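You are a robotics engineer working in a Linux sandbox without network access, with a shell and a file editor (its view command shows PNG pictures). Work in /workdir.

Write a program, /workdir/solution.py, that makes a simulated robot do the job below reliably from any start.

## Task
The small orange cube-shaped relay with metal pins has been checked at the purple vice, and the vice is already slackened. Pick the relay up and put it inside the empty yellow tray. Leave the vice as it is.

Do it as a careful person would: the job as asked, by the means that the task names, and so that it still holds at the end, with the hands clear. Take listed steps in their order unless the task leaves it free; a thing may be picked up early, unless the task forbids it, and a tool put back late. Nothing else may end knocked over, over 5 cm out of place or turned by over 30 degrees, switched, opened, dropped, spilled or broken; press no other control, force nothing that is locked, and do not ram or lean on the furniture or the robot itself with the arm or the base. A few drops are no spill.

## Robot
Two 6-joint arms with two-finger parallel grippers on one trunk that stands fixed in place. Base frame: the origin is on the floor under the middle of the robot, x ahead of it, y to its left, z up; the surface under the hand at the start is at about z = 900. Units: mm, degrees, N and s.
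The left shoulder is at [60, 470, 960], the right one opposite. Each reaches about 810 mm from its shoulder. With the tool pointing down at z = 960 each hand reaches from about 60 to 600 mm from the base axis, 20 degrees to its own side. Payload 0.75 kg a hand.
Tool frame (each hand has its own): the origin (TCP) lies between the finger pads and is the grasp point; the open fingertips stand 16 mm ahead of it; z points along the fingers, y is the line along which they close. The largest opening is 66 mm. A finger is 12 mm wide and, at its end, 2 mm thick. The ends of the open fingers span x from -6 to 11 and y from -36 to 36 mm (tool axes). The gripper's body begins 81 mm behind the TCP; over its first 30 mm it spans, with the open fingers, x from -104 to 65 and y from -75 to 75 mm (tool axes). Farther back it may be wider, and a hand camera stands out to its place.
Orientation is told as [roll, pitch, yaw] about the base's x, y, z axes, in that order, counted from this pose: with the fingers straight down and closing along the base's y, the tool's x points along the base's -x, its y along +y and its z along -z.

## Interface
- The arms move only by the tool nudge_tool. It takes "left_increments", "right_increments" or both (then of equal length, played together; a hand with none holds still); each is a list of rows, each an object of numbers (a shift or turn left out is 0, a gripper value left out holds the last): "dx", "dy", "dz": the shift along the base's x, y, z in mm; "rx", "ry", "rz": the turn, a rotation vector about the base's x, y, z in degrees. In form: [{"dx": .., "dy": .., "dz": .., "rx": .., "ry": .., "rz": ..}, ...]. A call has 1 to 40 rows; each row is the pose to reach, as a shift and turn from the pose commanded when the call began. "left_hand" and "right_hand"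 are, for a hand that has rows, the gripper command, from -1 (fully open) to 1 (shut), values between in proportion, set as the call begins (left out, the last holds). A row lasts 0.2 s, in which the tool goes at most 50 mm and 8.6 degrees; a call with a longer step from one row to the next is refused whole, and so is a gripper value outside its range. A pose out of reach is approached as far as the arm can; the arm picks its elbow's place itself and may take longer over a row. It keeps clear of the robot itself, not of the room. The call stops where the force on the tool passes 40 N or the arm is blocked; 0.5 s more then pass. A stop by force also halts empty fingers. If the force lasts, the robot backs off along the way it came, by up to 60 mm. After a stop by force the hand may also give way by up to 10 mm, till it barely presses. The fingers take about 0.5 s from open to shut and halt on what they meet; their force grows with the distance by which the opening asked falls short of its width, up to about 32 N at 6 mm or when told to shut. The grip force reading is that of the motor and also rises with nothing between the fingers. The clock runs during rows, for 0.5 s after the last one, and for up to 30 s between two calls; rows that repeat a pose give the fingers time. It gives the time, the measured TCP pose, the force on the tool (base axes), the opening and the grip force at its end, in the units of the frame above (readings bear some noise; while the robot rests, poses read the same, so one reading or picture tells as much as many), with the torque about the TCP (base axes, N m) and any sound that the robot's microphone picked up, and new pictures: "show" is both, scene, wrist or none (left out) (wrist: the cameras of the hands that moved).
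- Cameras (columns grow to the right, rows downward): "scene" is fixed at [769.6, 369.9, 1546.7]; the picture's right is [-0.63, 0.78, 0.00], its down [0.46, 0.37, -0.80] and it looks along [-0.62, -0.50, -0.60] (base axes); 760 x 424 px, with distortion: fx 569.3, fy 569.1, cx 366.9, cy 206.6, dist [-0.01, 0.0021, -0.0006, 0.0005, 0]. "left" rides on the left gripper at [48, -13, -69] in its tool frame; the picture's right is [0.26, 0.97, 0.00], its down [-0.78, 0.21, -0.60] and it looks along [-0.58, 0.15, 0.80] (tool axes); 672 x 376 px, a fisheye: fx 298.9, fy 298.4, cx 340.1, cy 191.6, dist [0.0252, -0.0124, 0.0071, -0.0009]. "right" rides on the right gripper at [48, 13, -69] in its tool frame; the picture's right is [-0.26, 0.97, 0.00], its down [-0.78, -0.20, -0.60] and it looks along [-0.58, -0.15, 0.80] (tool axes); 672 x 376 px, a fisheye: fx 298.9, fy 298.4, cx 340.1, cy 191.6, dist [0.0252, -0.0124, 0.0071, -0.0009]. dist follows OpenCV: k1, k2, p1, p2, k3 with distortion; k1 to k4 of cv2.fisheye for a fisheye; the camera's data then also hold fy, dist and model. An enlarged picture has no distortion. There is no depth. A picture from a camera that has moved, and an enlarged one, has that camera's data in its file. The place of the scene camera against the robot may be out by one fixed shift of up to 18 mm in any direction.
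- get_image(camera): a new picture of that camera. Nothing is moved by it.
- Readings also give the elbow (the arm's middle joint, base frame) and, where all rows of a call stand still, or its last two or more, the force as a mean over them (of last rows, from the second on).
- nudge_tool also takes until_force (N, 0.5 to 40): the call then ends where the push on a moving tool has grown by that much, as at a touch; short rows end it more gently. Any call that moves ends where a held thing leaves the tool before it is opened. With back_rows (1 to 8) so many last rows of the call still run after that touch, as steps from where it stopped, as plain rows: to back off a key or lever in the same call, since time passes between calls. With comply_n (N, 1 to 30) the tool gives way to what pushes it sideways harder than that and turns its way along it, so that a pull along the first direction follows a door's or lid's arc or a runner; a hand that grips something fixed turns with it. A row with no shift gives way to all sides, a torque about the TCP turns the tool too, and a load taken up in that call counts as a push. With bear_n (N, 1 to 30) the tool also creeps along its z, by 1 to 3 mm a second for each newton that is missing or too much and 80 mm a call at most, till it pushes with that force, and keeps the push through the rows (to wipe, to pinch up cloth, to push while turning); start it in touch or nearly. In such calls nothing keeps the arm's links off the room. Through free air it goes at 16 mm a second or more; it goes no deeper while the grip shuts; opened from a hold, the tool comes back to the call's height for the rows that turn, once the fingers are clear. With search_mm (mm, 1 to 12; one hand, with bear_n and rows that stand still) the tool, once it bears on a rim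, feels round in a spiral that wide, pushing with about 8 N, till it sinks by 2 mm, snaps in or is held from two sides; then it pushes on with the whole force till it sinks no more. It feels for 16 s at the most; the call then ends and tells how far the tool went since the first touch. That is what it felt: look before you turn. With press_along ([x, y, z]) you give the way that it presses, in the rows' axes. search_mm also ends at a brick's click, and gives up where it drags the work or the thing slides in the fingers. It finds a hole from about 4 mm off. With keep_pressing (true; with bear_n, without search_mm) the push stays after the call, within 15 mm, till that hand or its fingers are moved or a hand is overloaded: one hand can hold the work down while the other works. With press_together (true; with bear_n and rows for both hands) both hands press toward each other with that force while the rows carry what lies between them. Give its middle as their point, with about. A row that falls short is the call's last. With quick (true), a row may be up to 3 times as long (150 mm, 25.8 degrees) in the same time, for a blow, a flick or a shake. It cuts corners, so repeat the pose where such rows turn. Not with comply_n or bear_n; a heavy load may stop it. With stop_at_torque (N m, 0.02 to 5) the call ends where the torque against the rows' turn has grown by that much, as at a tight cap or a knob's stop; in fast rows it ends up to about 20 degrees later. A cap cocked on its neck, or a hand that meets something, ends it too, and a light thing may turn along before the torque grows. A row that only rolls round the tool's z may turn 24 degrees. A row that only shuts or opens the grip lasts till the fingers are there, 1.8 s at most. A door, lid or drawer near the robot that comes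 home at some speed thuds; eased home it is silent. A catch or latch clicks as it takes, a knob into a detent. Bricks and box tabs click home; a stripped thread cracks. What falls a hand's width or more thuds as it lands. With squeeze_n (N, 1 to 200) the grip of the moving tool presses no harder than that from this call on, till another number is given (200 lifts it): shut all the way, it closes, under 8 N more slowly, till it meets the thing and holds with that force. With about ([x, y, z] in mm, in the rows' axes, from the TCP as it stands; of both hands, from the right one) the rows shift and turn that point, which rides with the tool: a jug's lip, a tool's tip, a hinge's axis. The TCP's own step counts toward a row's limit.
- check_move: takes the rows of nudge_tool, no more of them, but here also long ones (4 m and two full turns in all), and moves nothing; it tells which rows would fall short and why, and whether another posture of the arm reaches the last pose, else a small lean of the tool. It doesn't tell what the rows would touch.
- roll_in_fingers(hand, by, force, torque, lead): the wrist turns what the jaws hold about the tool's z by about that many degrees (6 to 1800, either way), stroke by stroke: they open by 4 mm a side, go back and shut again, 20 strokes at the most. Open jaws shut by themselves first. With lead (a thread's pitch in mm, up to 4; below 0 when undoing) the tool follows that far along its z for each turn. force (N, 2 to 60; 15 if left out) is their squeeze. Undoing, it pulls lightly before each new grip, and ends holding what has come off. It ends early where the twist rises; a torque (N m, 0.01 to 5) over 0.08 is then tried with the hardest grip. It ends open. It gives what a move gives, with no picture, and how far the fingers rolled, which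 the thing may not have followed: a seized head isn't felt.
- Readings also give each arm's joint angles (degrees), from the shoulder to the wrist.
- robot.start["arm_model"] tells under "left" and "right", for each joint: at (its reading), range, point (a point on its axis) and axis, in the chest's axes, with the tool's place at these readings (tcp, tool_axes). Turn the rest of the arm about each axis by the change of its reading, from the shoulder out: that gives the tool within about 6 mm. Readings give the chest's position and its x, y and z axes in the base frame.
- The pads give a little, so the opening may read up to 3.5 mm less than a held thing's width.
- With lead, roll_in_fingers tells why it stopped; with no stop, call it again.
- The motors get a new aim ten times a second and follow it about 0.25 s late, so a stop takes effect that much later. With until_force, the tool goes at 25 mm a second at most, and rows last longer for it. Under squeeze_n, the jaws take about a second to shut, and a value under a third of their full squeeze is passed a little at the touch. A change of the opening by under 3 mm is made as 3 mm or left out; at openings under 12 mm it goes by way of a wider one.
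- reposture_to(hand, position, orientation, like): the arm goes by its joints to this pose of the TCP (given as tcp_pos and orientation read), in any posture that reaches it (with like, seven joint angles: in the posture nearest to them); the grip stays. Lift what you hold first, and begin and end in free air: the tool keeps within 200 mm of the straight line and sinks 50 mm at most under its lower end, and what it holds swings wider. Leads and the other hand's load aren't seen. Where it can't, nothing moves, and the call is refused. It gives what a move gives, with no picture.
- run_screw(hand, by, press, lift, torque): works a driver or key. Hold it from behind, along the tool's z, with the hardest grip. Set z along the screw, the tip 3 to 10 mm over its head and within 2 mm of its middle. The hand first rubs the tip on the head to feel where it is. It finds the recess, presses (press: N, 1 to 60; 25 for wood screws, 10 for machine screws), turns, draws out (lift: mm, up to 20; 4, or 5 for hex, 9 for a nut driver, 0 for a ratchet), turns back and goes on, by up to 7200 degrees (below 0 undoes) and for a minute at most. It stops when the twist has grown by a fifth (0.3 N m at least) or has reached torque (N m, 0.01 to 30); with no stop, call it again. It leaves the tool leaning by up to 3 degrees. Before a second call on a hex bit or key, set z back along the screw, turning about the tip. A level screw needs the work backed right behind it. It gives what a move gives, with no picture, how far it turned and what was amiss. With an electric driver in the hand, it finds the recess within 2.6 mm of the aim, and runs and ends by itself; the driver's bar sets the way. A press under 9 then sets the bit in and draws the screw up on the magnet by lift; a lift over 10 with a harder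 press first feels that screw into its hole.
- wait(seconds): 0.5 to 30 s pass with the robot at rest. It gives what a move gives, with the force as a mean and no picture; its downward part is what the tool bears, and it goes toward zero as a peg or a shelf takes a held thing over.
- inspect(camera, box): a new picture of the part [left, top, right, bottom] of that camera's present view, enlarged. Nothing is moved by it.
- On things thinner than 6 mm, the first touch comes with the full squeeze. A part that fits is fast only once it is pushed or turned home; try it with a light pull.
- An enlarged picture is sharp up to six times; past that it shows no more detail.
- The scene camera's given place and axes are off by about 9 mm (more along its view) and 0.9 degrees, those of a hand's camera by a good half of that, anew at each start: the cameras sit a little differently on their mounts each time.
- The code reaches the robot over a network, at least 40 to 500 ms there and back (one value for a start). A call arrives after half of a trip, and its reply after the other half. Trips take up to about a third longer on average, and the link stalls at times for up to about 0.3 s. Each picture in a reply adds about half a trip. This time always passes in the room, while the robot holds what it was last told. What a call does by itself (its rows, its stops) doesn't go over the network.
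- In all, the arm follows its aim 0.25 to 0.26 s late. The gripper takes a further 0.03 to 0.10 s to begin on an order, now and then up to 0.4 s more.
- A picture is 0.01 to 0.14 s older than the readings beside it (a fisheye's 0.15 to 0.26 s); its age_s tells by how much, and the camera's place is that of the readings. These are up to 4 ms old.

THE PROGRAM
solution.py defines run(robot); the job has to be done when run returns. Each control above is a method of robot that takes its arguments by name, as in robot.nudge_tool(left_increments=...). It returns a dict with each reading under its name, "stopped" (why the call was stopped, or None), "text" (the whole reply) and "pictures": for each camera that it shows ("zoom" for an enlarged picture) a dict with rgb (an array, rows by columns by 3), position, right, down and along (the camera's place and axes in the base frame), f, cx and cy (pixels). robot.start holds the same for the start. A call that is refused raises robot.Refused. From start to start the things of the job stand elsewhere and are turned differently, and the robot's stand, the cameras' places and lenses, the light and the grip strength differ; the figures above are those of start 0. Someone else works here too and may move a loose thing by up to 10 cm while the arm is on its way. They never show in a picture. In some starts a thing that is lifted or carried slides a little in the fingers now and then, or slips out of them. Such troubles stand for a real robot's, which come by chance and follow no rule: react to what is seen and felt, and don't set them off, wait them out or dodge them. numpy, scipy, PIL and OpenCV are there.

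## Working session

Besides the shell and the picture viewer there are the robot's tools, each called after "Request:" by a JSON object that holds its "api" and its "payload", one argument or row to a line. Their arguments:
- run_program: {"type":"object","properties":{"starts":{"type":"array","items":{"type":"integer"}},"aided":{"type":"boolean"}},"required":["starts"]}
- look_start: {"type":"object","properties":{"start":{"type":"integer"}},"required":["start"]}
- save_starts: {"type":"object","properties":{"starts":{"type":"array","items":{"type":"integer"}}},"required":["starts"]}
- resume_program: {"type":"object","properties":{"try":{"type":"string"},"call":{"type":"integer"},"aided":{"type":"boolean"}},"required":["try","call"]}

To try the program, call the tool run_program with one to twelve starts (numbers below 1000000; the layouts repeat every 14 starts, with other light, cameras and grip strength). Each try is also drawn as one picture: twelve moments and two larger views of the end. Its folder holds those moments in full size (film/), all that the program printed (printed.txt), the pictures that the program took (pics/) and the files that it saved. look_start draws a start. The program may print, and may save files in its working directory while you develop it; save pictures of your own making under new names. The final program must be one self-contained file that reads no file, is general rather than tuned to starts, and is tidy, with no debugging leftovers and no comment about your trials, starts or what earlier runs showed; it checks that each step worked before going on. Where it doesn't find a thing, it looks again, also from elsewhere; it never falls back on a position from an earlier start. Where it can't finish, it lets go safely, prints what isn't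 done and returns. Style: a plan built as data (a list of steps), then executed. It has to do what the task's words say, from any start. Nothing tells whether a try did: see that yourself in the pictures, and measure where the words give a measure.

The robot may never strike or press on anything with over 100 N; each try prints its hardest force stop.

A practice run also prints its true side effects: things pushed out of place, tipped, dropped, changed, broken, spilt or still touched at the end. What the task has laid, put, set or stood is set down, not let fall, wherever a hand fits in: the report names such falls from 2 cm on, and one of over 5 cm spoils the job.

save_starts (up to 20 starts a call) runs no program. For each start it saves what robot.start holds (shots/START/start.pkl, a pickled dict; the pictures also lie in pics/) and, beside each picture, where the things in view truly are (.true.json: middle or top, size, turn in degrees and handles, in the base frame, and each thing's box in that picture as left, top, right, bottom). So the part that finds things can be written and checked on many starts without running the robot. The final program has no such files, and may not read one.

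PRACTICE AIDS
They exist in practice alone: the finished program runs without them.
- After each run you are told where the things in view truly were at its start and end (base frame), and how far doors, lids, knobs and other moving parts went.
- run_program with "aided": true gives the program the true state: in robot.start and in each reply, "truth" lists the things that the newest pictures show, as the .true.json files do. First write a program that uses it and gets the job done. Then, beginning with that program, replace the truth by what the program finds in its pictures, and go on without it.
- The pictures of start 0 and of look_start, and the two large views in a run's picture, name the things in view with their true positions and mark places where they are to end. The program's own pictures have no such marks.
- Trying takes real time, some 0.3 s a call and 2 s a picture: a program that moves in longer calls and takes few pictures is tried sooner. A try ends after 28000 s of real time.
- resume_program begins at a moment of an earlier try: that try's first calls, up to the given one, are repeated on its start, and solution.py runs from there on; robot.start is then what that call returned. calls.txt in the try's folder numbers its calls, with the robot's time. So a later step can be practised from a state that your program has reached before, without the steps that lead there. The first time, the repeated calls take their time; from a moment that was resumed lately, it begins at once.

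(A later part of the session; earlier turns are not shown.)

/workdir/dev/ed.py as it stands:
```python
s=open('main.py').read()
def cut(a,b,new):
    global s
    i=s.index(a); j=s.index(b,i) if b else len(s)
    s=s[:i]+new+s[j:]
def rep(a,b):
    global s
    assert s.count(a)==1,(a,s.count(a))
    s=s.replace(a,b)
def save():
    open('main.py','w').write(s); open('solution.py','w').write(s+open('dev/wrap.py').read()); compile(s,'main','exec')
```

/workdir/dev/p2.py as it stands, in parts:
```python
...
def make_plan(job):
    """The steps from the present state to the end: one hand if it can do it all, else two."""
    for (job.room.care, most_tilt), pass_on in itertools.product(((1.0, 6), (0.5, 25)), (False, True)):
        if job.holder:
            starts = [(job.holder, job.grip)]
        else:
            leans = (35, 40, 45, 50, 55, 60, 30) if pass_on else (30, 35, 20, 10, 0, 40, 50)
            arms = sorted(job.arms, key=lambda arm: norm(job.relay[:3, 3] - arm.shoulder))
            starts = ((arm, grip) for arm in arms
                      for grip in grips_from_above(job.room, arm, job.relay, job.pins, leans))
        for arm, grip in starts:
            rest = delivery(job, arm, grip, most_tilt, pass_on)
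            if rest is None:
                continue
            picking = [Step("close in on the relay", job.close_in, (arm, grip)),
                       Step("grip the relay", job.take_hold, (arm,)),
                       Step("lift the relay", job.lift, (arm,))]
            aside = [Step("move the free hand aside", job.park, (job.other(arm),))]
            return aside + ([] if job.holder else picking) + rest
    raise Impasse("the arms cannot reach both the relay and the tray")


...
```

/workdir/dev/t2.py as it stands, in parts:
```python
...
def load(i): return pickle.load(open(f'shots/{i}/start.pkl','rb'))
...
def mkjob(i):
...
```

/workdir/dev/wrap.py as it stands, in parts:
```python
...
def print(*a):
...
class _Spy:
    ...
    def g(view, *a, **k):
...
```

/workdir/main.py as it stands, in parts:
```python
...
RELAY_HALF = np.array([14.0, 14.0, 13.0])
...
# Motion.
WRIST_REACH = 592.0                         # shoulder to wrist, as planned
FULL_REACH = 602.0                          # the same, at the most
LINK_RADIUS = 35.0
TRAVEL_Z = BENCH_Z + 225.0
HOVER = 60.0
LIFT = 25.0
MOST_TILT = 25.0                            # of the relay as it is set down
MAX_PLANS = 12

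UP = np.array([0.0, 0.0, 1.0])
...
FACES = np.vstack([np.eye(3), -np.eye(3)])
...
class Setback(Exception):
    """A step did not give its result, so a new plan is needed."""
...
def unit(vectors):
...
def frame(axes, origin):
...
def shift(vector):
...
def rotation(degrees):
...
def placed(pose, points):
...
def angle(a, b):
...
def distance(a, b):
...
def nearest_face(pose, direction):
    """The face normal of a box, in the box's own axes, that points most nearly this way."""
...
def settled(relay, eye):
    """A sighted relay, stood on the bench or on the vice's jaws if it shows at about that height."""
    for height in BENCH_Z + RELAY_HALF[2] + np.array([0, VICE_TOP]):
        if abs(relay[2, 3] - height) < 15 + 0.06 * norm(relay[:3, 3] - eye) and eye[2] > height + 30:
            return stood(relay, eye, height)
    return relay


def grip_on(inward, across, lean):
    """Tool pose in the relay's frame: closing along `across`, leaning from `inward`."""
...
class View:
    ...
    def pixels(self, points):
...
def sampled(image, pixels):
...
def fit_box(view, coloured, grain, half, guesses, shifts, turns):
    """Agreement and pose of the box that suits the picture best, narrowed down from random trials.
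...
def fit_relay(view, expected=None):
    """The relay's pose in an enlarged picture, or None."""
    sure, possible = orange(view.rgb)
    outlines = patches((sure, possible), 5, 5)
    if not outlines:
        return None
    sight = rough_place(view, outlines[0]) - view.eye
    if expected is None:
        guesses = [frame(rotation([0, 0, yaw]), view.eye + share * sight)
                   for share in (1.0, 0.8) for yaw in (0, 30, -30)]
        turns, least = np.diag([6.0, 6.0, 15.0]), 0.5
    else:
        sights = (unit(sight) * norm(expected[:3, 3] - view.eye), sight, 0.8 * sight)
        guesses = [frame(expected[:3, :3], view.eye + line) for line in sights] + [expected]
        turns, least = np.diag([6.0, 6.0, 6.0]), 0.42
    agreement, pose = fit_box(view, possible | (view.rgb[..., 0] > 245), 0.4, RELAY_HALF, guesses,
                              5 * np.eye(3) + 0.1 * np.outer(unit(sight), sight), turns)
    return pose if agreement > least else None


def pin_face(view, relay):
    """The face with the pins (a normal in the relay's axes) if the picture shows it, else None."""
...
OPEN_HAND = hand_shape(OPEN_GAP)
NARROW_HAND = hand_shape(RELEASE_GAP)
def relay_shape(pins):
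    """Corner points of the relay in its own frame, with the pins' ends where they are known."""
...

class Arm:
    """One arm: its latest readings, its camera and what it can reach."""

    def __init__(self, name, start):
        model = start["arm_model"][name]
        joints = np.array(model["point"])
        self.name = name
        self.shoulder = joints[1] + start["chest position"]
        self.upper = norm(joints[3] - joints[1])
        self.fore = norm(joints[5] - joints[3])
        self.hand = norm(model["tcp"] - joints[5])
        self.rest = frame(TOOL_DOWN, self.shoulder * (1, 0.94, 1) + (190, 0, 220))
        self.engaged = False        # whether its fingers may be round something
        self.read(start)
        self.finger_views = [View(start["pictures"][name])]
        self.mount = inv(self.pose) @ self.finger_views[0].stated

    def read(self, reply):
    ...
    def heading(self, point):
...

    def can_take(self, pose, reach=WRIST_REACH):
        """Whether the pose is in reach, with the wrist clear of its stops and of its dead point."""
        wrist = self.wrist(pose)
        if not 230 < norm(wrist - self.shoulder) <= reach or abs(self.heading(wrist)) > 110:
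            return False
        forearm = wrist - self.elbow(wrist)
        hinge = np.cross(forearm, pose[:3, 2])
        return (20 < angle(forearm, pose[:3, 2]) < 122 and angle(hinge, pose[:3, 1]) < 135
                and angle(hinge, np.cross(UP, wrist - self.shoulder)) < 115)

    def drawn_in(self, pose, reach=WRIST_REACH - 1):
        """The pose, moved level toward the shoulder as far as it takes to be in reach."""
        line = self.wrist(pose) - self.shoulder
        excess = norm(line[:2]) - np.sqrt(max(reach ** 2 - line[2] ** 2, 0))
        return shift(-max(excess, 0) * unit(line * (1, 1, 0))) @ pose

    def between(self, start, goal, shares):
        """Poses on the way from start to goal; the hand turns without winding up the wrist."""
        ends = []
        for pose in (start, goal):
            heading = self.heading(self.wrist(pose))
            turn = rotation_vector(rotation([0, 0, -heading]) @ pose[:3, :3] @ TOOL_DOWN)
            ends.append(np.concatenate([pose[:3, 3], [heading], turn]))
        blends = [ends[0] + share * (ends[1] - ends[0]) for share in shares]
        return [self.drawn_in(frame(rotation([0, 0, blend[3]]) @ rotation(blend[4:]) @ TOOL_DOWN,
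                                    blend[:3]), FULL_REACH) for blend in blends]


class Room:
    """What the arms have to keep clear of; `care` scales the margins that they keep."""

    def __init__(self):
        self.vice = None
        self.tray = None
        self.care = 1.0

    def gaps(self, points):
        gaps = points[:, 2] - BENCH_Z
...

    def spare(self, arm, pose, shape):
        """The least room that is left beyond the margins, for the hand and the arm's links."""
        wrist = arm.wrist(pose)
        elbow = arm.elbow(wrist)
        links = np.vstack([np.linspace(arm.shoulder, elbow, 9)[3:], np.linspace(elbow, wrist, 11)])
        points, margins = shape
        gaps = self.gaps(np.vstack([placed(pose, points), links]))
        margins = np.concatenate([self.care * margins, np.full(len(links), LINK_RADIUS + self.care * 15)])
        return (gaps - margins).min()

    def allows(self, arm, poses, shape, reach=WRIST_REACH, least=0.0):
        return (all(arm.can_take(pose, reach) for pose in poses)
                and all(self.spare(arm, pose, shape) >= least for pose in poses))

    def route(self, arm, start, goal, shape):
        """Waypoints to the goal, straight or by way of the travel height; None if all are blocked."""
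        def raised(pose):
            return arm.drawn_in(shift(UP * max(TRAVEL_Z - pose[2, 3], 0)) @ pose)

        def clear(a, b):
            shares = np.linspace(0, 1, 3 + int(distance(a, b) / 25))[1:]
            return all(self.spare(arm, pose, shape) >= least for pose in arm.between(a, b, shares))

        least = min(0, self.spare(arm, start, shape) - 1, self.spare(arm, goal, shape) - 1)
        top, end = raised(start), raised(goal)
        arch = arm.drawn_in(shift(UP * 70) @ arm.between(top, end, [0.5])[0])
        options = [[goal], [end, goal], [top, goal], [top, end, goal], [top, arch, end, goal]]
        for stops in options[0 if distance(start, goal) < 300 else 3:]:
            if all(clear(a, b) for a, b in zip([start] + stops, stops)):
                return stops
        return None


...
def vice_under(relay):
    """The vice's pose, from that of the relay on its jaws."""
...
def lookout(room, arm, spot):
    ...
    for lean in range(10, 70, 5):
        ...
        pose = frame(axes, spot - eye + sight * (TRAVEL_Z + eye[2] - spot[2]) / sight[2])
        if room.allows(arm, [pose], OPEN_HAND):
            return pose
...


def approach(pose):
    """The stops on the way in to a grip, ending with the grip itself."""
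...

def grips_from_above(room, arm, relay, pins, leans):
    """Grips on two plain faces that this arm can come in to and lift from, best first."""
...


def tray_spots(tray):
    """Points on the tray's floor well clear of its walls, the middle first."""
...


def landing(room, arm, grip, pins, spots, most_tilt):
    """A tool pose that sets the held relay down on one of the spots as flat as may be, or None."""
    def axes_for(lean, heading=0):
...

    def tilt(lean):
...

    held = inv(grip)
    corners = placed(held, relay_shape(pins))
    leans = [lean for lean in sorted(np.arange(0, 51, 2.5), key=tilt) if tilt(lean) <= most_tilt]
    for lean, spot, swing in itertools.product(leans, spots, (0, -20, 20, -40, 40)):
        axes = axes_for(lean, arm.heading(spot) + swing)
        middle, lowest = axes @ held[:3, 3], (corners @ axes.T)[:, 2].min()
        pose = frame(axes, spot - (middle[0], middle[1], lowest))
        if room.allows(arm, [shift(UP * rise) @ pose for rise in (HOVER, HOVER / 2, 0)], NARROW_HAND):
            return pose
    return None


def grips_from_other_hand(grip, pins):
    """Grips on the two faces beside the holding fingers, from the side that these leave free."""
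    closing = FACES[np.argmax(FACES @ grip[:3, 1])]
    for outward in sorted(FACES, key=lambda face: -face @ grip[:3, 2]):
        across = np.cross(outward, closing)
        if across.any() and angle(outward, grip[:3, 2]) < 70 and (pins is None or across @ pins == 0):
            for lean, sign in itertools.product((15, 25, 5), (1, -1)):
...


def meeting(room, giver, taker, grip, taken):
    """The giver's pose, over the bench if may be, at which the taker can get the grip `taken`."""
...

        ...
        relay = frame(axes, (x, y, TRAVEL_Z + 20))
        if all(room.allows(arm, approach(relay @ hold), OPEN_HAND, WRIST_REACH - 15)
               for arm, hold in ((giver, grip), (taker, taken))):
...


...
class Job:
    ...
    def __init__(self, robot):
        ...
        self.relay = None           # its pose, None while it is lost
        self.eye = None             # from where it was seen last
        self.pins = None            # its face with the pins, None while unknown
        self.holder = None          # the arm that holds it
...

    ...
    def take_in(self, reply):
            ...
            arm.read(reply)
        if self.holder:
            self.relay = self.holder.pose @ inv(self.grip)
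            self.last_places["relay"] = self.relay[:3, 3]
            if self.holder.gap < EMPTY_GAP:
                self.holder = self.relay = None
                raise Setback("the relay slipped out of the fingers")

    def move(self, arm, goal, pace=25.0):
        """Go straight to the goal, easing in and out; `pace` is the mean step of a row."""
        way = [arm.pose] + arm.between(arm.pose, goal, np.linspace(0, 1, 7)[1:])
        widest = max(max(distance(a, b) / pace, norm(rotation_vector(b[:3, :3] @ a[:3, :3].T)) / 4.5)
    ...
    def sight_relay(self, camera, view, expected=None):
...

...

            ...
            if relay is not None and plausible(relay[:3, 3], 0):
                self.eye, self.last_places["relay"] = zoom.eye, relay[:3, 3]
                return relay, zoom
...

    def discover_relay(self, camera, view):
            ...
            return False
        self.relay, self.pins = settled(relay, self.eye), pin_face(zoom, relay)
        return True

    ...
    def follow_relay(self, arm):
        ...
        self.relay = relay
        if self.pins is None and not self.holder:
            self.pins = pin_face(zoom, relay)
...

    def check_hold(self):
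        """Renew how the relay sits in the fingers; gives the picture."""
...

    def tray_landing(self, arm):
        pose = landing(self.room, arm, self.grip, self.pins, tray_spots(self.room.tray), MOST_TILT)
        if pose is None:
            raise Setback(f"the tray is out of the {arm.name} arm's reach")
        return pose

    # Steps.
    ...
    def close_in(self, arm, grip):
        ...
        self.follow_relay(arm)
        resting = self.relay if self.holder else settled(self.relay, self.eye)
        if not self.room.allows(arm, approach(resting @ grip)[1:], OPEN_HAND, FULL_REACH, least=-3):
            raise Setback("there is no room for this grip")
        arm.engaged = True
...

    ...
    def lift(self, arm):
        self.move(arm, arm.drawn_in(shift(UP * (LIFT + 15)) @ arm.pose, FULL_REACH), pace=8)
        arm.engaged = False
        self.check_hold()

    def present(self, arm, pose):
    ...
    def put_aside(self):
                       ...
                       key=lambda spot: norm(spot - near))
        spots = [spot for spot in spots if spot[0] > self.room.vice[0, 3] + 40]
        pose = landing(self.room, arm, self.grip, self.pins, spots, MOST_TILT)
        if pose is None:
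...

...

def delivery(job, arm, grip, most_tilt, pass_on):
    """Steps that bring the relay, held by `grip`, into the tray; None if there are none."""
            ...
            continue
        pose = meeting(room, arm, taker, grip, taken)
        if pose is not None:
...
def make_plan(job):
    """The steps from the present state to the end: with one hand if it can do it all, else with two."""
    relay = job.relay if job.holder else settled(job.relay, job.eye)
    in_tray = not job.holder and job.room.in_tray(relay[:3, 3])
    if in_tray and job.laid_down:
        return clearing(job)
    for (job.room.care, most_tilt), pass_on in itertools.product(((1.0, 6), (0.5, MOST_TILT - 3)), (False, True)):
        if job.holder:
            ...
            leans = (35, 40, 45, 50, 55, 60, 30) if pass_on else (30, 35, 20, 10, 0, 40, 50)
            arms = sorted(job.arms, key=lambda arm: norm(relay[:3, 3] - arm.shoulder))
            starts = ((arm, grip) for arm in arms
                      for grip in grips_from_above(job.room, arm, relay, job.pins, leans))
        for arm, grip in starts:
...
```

View /workdir/dev/z.png

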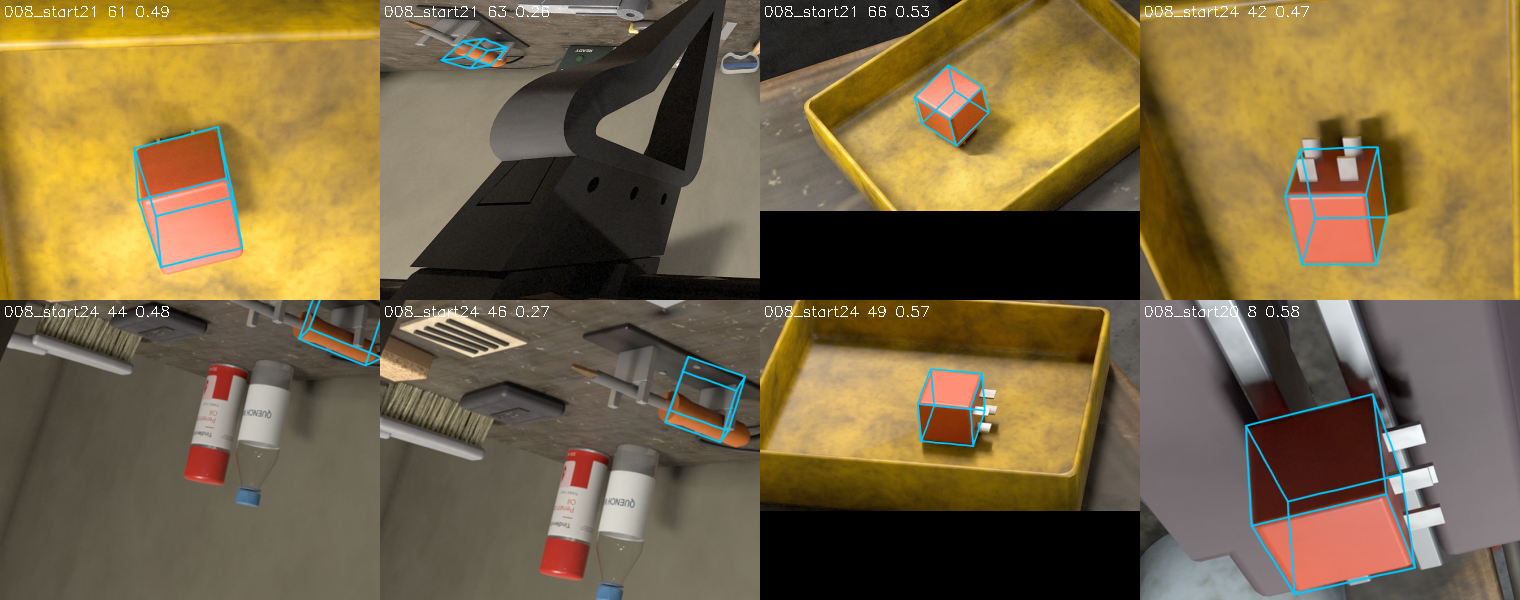

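```bash
cd /workdir && python3 - <<'E'
import pickle
st=pickle.load(open('shots/0/start.pkl','rb')); print(st['arm_model']['left']['range'])
exec(open('dev/ed.py').read())
rep('''    agreement, pose = fit_box(view, possible | (view.rgb[..., 0] > 245), 0.4, RELAY_HALF, guesses,
                              5 * np.eye(3) + 0.1 * np.outer(unit(sight), sight), turns)
    return pose if agreement > least else None
''','''    coloured = (possible | (view.rgb > (245, 190, 190)).all(axis=-1)).astype(np.float32)
    agreement, pose = fit_box(view, coloured, 0.4, RELAY_HALF, guesses,
                              5 * np.eye(3) + 0.1 * np.outer(unit(sight), sight), turns)
    body = placed(pose, np.array(list(itertools.product(np.linspace(-0.8, 0.8, 5), repeat=3))) * RELAY_HALF)
    filled = sampled(coloured, view.pixels(body)[None]).mean()
    return pose if agreement > least and filled > least + 0.1 else None
''')
rep("np.diag([6.0, 6.0, 15.0]), 0.5","np.diag([6.0, 6.0, 15.0]), 0.48")
rep("np.diag([6.0, 6.0, 6.0]), 0.42","np.diag([6.0, 6.0, 6.0]), 0.4")
cut("WRIST_REACH = 592","LINK_RADIUS","FULL_REACH = 603.0                          # shoulder to wrist\n")
cut("    def can_take","        forearm =",'''    def can_take(self, pose, care):
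        """Whether the pose is in reach, with the wrist clear of its stops and of its dead point."""
        wrist = self.wrist(pose)
        if not 230 < norm(wrist - self.shoulder) <= FULL_REACH - 14 * care or abs(self.heading(wrist)) > 110:
            return False
''')
rep('''        return (20 < angle(forearm, pose[:3, 2]) < 122 and angle(hinge, pose[:3, 1]) < 135
                and angle(hinge, np.cross(UP, wrist - self.shoulder)) < 115)''','''        return (10 + 10 * care < angle(forearm, pose[:3, 2]) < 128 - 6 * care
                and angle(hinge, pose[:3, 1]) < 150 - 15 * care
                and angle(hinge, np.cross(UP, wrist - self.shoulder)) < 130 - 15 * care)''')
rep("reach=WRIST_REACH - 1):","reach=FULL_REACH - 12):")
rep('''        self.vice = None
        self.tray = None
''','''        self.vice = None
        self.tray = None
        self.rise = 0.0             # how much higher than it is the room shows to the hand at work
''')
rep("        gaps = self.gaps(np.vstack([placed(pose, points), links]))","        gaps = self.gaps(np.vstack([placed(pose, points) - UP * self.rise, links]))")
rep('''    def spare(self, arm, pose, shape):''','''    def spare(self, arm, pose, shape, care):''')
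rep("np.concatenate([self.care * margins, np.full(len(links), LINK_RADIUS + self.care * 15)])","np.concatenate([care * margins, np.full(len(links), LINK_RADIUS + care * 15)])")
cut("    def allows(self","    def route",'''    def allows(self, arm, poses, shape, care):
        return (all(arm.can_take(pose, care) for pose in poses)
                and all(self.spare(arm, pose, shape, care) >= 0 for pose in poses))

''')
rep('''        self.care = 1.0
''','')
rep('''"""What the arms have to keep clear of; `care` scales the margins that they keep."""''','''"""What the arms have to keep clear of; `care` (0 to 1) scales the margins that they keep."""''')
rep("self.spare(arm, pose, shape) >= least","self.spare(arm, pose, shape, 1) >= least")
rep("self.spare(arm, start, shape) - 1, self.spare(arm, goal, shape) - 1","self.spare(arm, start, shape, 1) - 2, self.spare(arm, goal, shape, 1) - 2")
rep("room.allows(arm, [pose], OPEN_HAND)","room.allows(arm, [pose], OPEN_HAND, 1)")
cut("def grips_from_above","def tray_spots",'''def grips_from_above(room, arm, relay, pins, leans, care):
    """Grips on two plain faces that this arm can come in to and lift from, best first.

    While the pins have not been seen, a careful grip comes from the robot's side,
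    so that the hand's camera sees the face that the scene camera cannot.
    """
    inward = nearest_face(relay, -UP)
    sides = [face for face in FACES if face @ inward == 0 and (pins is None or face @ pins == 0)]
    sides.sort(key=lambda face: -(relay[:3, :3] @ face)[1])
    for across in sides[:1] if pins is None and care > 0.4 else sides:
        for lean in leans:
            grip = grip_on(inward, across, lean)
            if room.allows(arm, approach(relay @ grip) + [shift(UP * LIFT) @ relay @ grip], OPEN_HAND, care):
                yield grip


''')
rep("def landing(room, arm, grip, pins, spots, most_tilt):","def landing(room, arm, grip, pins, spots, care):")
rep("if tilt(lean) <= most_tilt]","if tilt(lean) <= 6 + 30 * (1 - care)]")
rep("for rise in (HOVER, HOVER / 2, 0)], NARROW_HAND)","for rise in (HOVER, HOVER / 2, 0)], NARROW_HAND, care)")
rep("def meeting(room, giver, taker, grip, taken):","def meeting(room, giver, taker, grip, taken, care):")
rep("OPEN_HAND, WRIST_REACH - 15)","OPEN_HAND, care + 0.3)")
rep('''        pose = landing(self.room, arm, self.grip, self.pins, tray_spots(self.room.tray), MOST_TILT)
        if pose is None:
            raise Setback(f"the tray is out of the {arm.name} arm's reach")
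        return pose
''','''        pose = self.best_landing(arm, tray_spots(self.room.tray))
        if pose is None:
            raise Setback(f"the tray is out of the {arm.name} arm's reach")
        return pose
''')
rep('''    def tray_landing(self, arm):''','''    def best_landing(self, arm, spots):
        poses = (landing(self.room, arm, self.grip, self.pins, spots, care) for care in CARE_LEVELS)
        return next((pose for pose in poses if pose is not None), None)

    def tray_landing(self, arm):''')
rep("landing(self.room, arm, self.grip, self.pins, spots, MOST_TILT)","self.best_landing(arm, spots)")
rep("MOST_TILT = 25.0                            # of the relay as it is set down\n","CARE_LEVELS = (1.0, 0.6, 0.3)               # shares of the full margins, tried in turn\n")
cut("        resting = self.relay if","            raise Setback(\"there is no room","        if not self.room.allows(arm, approach(self.relay @ grip)[1:], OPEN_HAND, care=0.15):\n")
cut("        if self.pins is None and not self.holder:","    def check_hold",'''        if self.holder:
            return
        if self.pins is None:
            self.pins = pin_face(zoom, relay)
        self.room.rise = relay[2, 3] - settled(relay, zoom.eye)[2, 3]
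        if not self.seen_close and distance(relay, self.room.vice) < 75:
            self.room.vice = vice_under(relay)
        self.seen_close = True

''')
rep('''        self.relay, self.pins = settled(relay, self.eye), pin_face(zoom, relay)
''','''        self.relay, self.pins, self.room.rise = settled(relay, zoom.eye), pin_face(zoom, relay), 0.0
''')
rep('''self.eye, self.last_places["relay"] = zoom.eye, relay[:3, 3]''','''self.last_places["relay"] = relay[:3, 3]''')
rep('''        self.eye = None             # from where it was seen last
''','')
rep('''        arm.engaged = False
        self.check_hold()
''','''        arm.engaged, self.room.rise = False, 0.0
        self.check_hold()
''')
rep("< 15 + 0.06 * norm(relay[:3, 3] - eye) and","< 25 + 0.05 * norm(relay[:3, 3] - eye) and")
rep("def delivery(job, arm, grip, most_tilt, pass_on):","def delivery(job, arm, grip, care, pass_on):")
s=s.replace("spots, most_tilt)","spots, care)")
rep("meeting(room, arm, taker, grip, taken)","meeting(room, arm, taker, grip, taken, care)")
rep('''    relay = job.relay if job.holder else settled(job.relay, job.eye)
    in_tray = not job.holder and job.room.in_tray(relay[:3, 3])''','''    in_tray = not job.holder and job.room.in_tray(job.relay[:3, 3])''')
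rep("    for (job.room.care, most_tilt), pass_on in itertools.product(((1.0, 6), (0.5, MOST_TILT - 3)), (False, True)):","    for care, pass_on in itertools.product(CARE_LEVELS, (False, True)):")
rep("norm(relay[:3, 3] - arm.shoulder))","norm(job.relay[:3, 3] - arm.shoulder))")
rep("grips_from_above(job.room, arm, relay, job.pins, leans)","grips_from_above(job.room, arm, job.relay, job.pins, leans, care)")
rep("delivery(job, arm, grip, most_tilt, pass_on)","delivery(job, arm, grip, care, pass_on)")
save()
E
grep -n "WRIST_REACH\|most_tilt\|MOST_TILT\|room.care" main.py
cat > dev/t5.py <<'E'
import sys; sys.path.insert(0,'dev')
import t2
from t2 import *
from collections import Counter
cur=[0]; _d=t2.delivery
def d(job,arm,grip,care,p): cur[0]=care; return _d(job,arm,grip,care,p)
t2.delivery=d
def kind(job):
    try: plan=t2.make_plan(job)
    except Impasse: return 'X'
    cl=[s for s in plan if s.action==job.close_in]
    return ''.join(s.arguments[0].name[0] for s in cl)+f'{cur[0]}'
rng=np.random.default_rng(0)
for i in map(int,sys.argv[1].split(',')):
    job=mkjob(i); R0=job.relay; T0=job.room.tray; out=[];t0=time.time(); bad=[]
    for k in range(int(sys.argv[2])):
        e=rng.normal(size=3)*(12,12,10); job.relay=frame(rotation(rng.normal(size=3)*3),R0[:3,3]+e); job.room.rise=e[2]; job.room.vice=vice_under(job.relay)
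        f=rng.normal(size=3)*(15,15,0); job.room.tray=shift(f)@T0; job.pins=None if k%2 else np.array([-1.,0,0])
        out.append(kind(job))
        if out[-1]=='X': bad.append((e.round().tolist(),f[:2].round().tolist()))
    print(i,dict(Counter(out)),'%.1fs'%((time.time()-t0)/len(out)),bad[:4],flush=True)
E
python3 dev/t5.py 0,1,2,3,4,5,6 30 & python3 dev/t5.py 7,8,9,10,11,12,13 30; wait
```

```text
[[-175.0, 175.0], [-104.0, 70.0], [0.0, 0.0], [2.0, 178.0], [-175.0, 175.0], [-105.0, 126.0], [-175.0, 175.0]]
7 {'lr0.6': 6, 'lr1.0': 23, 'X': 1} 6.4s [([-4.0, 17.0, 20.0], [-18.0, -0.0])]
0 {'l1.0': 24, 'lr0.3': 1, 'lr1.0': 4, 'l0.6': 1} 8.4s []
8 {'l1.0': 7, 'lr1.0': 21, 'lr0.3': 2} 9.0s []
9 {'l0.6': 3, 'l1.0': 27} 0.3s []
10 {'lr1.0': 12, 'l1.0': 15, 'lr0.6': 2, 'l0.6': 1} 2.0s []
1 {'l1.0': 26, 'lr1.0': 2, 'lr0.3': 1, 'l0.3': 1} 10.7s []
2 {'lr1.0': 4, 'l1.0': 26} 0.1s []
Still running in the background as job /tmp/bash_jobs.1000/c4f263e8bce3 (pid 2646).
```

```bash
cd /workdir && kill -- -$(cat /tmp/bash_jobs.1000/c4f263e8bce3/pid); python3 - <<'E'
exec(open('dev/ed.py').read())
rep("< 128 - 6 * care","< 125 - 4 * care")
cut("    held = inv(grip)\n    corners","def grips_from_other_hand",'''    held = inv(grip)
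    corners = placed(held, relay_shape(pins))
    for lean in sorted(np.arange(0, 51, 2.5), key=tilt):
        if tilt(lean) > 6 + 30 * (1 - care):
            break
        options = []
        for swing in (0, -20, 20, -40, 40):
            axes = axes_for(lean, arm.heading(spots[0]) + swing)
            origins = spots - (*(axes @ held[:3, 3])[:2], (corners @ axes.T)[:, 2].min())
            spans = norm(origins + UP * HOVER - arm.hand * axes[:, 2] - arm.shoulder, axis=1)
            options += [(index, frame(axes, origins[index])) for index in np.flatnonzero(spans <= reach(care))]
        for _, pose in sorted(options, key=lambda option: option[0]):
            if room.allows(arm, [shift(UP * rise) @ pose for rise in (0, HOVER / 2, HOVER)], NARROW_HAND, care):
                return pose
    return None


''')
rep("<= FULL_REACH - 14 * care or","<= reach(care) or")
rep('''class Arm:''','''def reach(care):
    """The span from shoulder to wrist that a plan may count on."""
    return FULL_REACH - 14 * care


class Arm:''')
rep('''    def drawn_in(self, pose, reach=FULL_REACH - 12):''','''    def drawn_in(self, pose, care=1.0):''')
rep("max(reach ** 2 - line[2] ** 2, 0)","max(reach(care) ** 2 - line[2] ** 2, 0)")
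rep("blend[:3]), FULL_REACH) for","blend[:3]), care=0) for")
rep("@ arm.pose, FULL_REACH), pace=8)","@ arm.pose, care=0), pace=8)")
rep("        spots = [spot for spot in spots if spot[0] > self.room.vice[0, 3] + 40]","        spots = np.array([spot for spot in spots if spot[0] > self.room.vice[0, 3] + 40])")
save()
E
cat > dev/t6.py <<'E'
import sys; sys.argv=['','0','0']
exec(open('dev/t5.py').read())
import cProfile
rng=np.random.default_rng(0)
job=mkjob(0); R0=job.relay; T0=job.room.tray
for k in range(30):
    e=rng.normal(size=3)*(12,12,10); r=rng.normal(size=3)*3; job.relay=frame(rotation(r),R0[:3,3]+e); job.room.rise=e[2]; job.room.vice=vice_under(job.relay)
    f=rng.normal(size=3)*(15,15,0); job.room.tray=shift(f)@T0; job.pins=None if k%2 else np.array([-1.,0,0])
    t=time.time(); g=[len(list(grips_from_above(job.room,job.arms[0],job.relay,job.pins,(30,35,40,50,20),c))) for c in CARE_LEVELS]
    if g[0]<3: print(k,e.round(),r.round(),g,[round(job.room.spare(job.arms[0],job.relay@grip_on(-UP,FACES[1],l),OPEN_HAND,1),1) for l in (20,30,35,40,50)])
E
sed -i 's/^for i in map(int,sys.argv\[1\].split(.,.)):/for i in map(int,sys.argv[1].split(",")) if int(sys.argv[2]) else []:/' dev/t5.py; timeout 300 python3 dev/t6.py
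```

```text
24 [-0. -7. -9.] [ 9. -0. -6.] [1, 4, 5] [np.float64(0.4), np.float64(-0.6), np.float64(-1.1), np.float64(-1.5), np.float64(-2.3)]
```

```bash
cd /workdir && python3 - <<'E'
exec(open('dev/ed.py').read())
rep('''        self.rise = 0.0             # how much higher than it is the room shows to the hand at work
''','')
rep("placed(pose, points) - UP * self.rise, links","placed(pose, points), links")
rep('''        self.room.rise = relay[2, 3] - settled(relay, zoom.eye)[2, 3]
''','')
rep("self.relay, self.pins, self.room.rise = settled(relay, zoom.eye), pin_face(zoom, relay), 0.0","self.relay, self.pins = settled(relay, zoom.eye), pin_face(zoom, relay)")
rep("arm.engaged, self.room.rise = False, 0.0","arm.engaged = False")
rep('''def grips_from_above(''','''def can_pick(room, arm, relay, grip, care):
    """Reach is judged on the relay as it shows to the hand, clearance on the relay as it must stand."""
    def stops(pose):
        return approach(pose @ grip) + [shift(UP * LIFT) @ pose @ grip]

    standing = settled(relay, relay[:3, 3] + 200 * UP)
    return (all(arm.can_take(pose, care) for pose in stops(relay))
            and all(room.spare(arm, pose, OPEN_HAND, care) >= 0 for pose in stops(standing)))


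def grips_from_above(''')
rep("            if room.allows(arm, approach(relay @ grip) + [shift(UP * LIFT) @ relay @ grip], OPEN_HAND, care):","            if can_pick(room, arm, relay, grip, care):")
rep("        if not self.room.allows(arm, approach(self.relay @ grip)[1:], OPEN_HAND, care=0.15):","        if not can_pick(self.room, arm, self.relay, grip, care=0.15):")
save()
E
timeout 500 python3 dev/t5.py 0,1,2,3,4,5,6 30 & timeout 500 python3 dev/t5.py 7,8,9,10,11,12,13 30; wait
```

```text
0 {'l1.0': 30} 0.0s []
1 {'l1.0': 30} 0.0s []
2 {'l1.0': 29, 'lr1.0': 1} 0.0s []
7 {'lr1.0': 30} 0.1s []
8 {'lr1.0': 30} 0.4s []
9 {'l1.0': 30} 0.0s []
3 {'lr1.0': 27, 'lr0.6': 3} 0.5s []
4 {'lr1.0': 30} 0.0s []
5 {'l1.0': 30} 0.0s []
10 {'lr1.0': 6, 'l1.0': 24} 0.1s []
11 {'lr1.0': 29, 'l1.0': 1} 0.2s []
12 {'lr1.0': 30} 0.0s []
13 {'lr1.0': 30} 0.1s []
6 {'lr1.0': 22, 'l1.0': 8} 0.3s []
```

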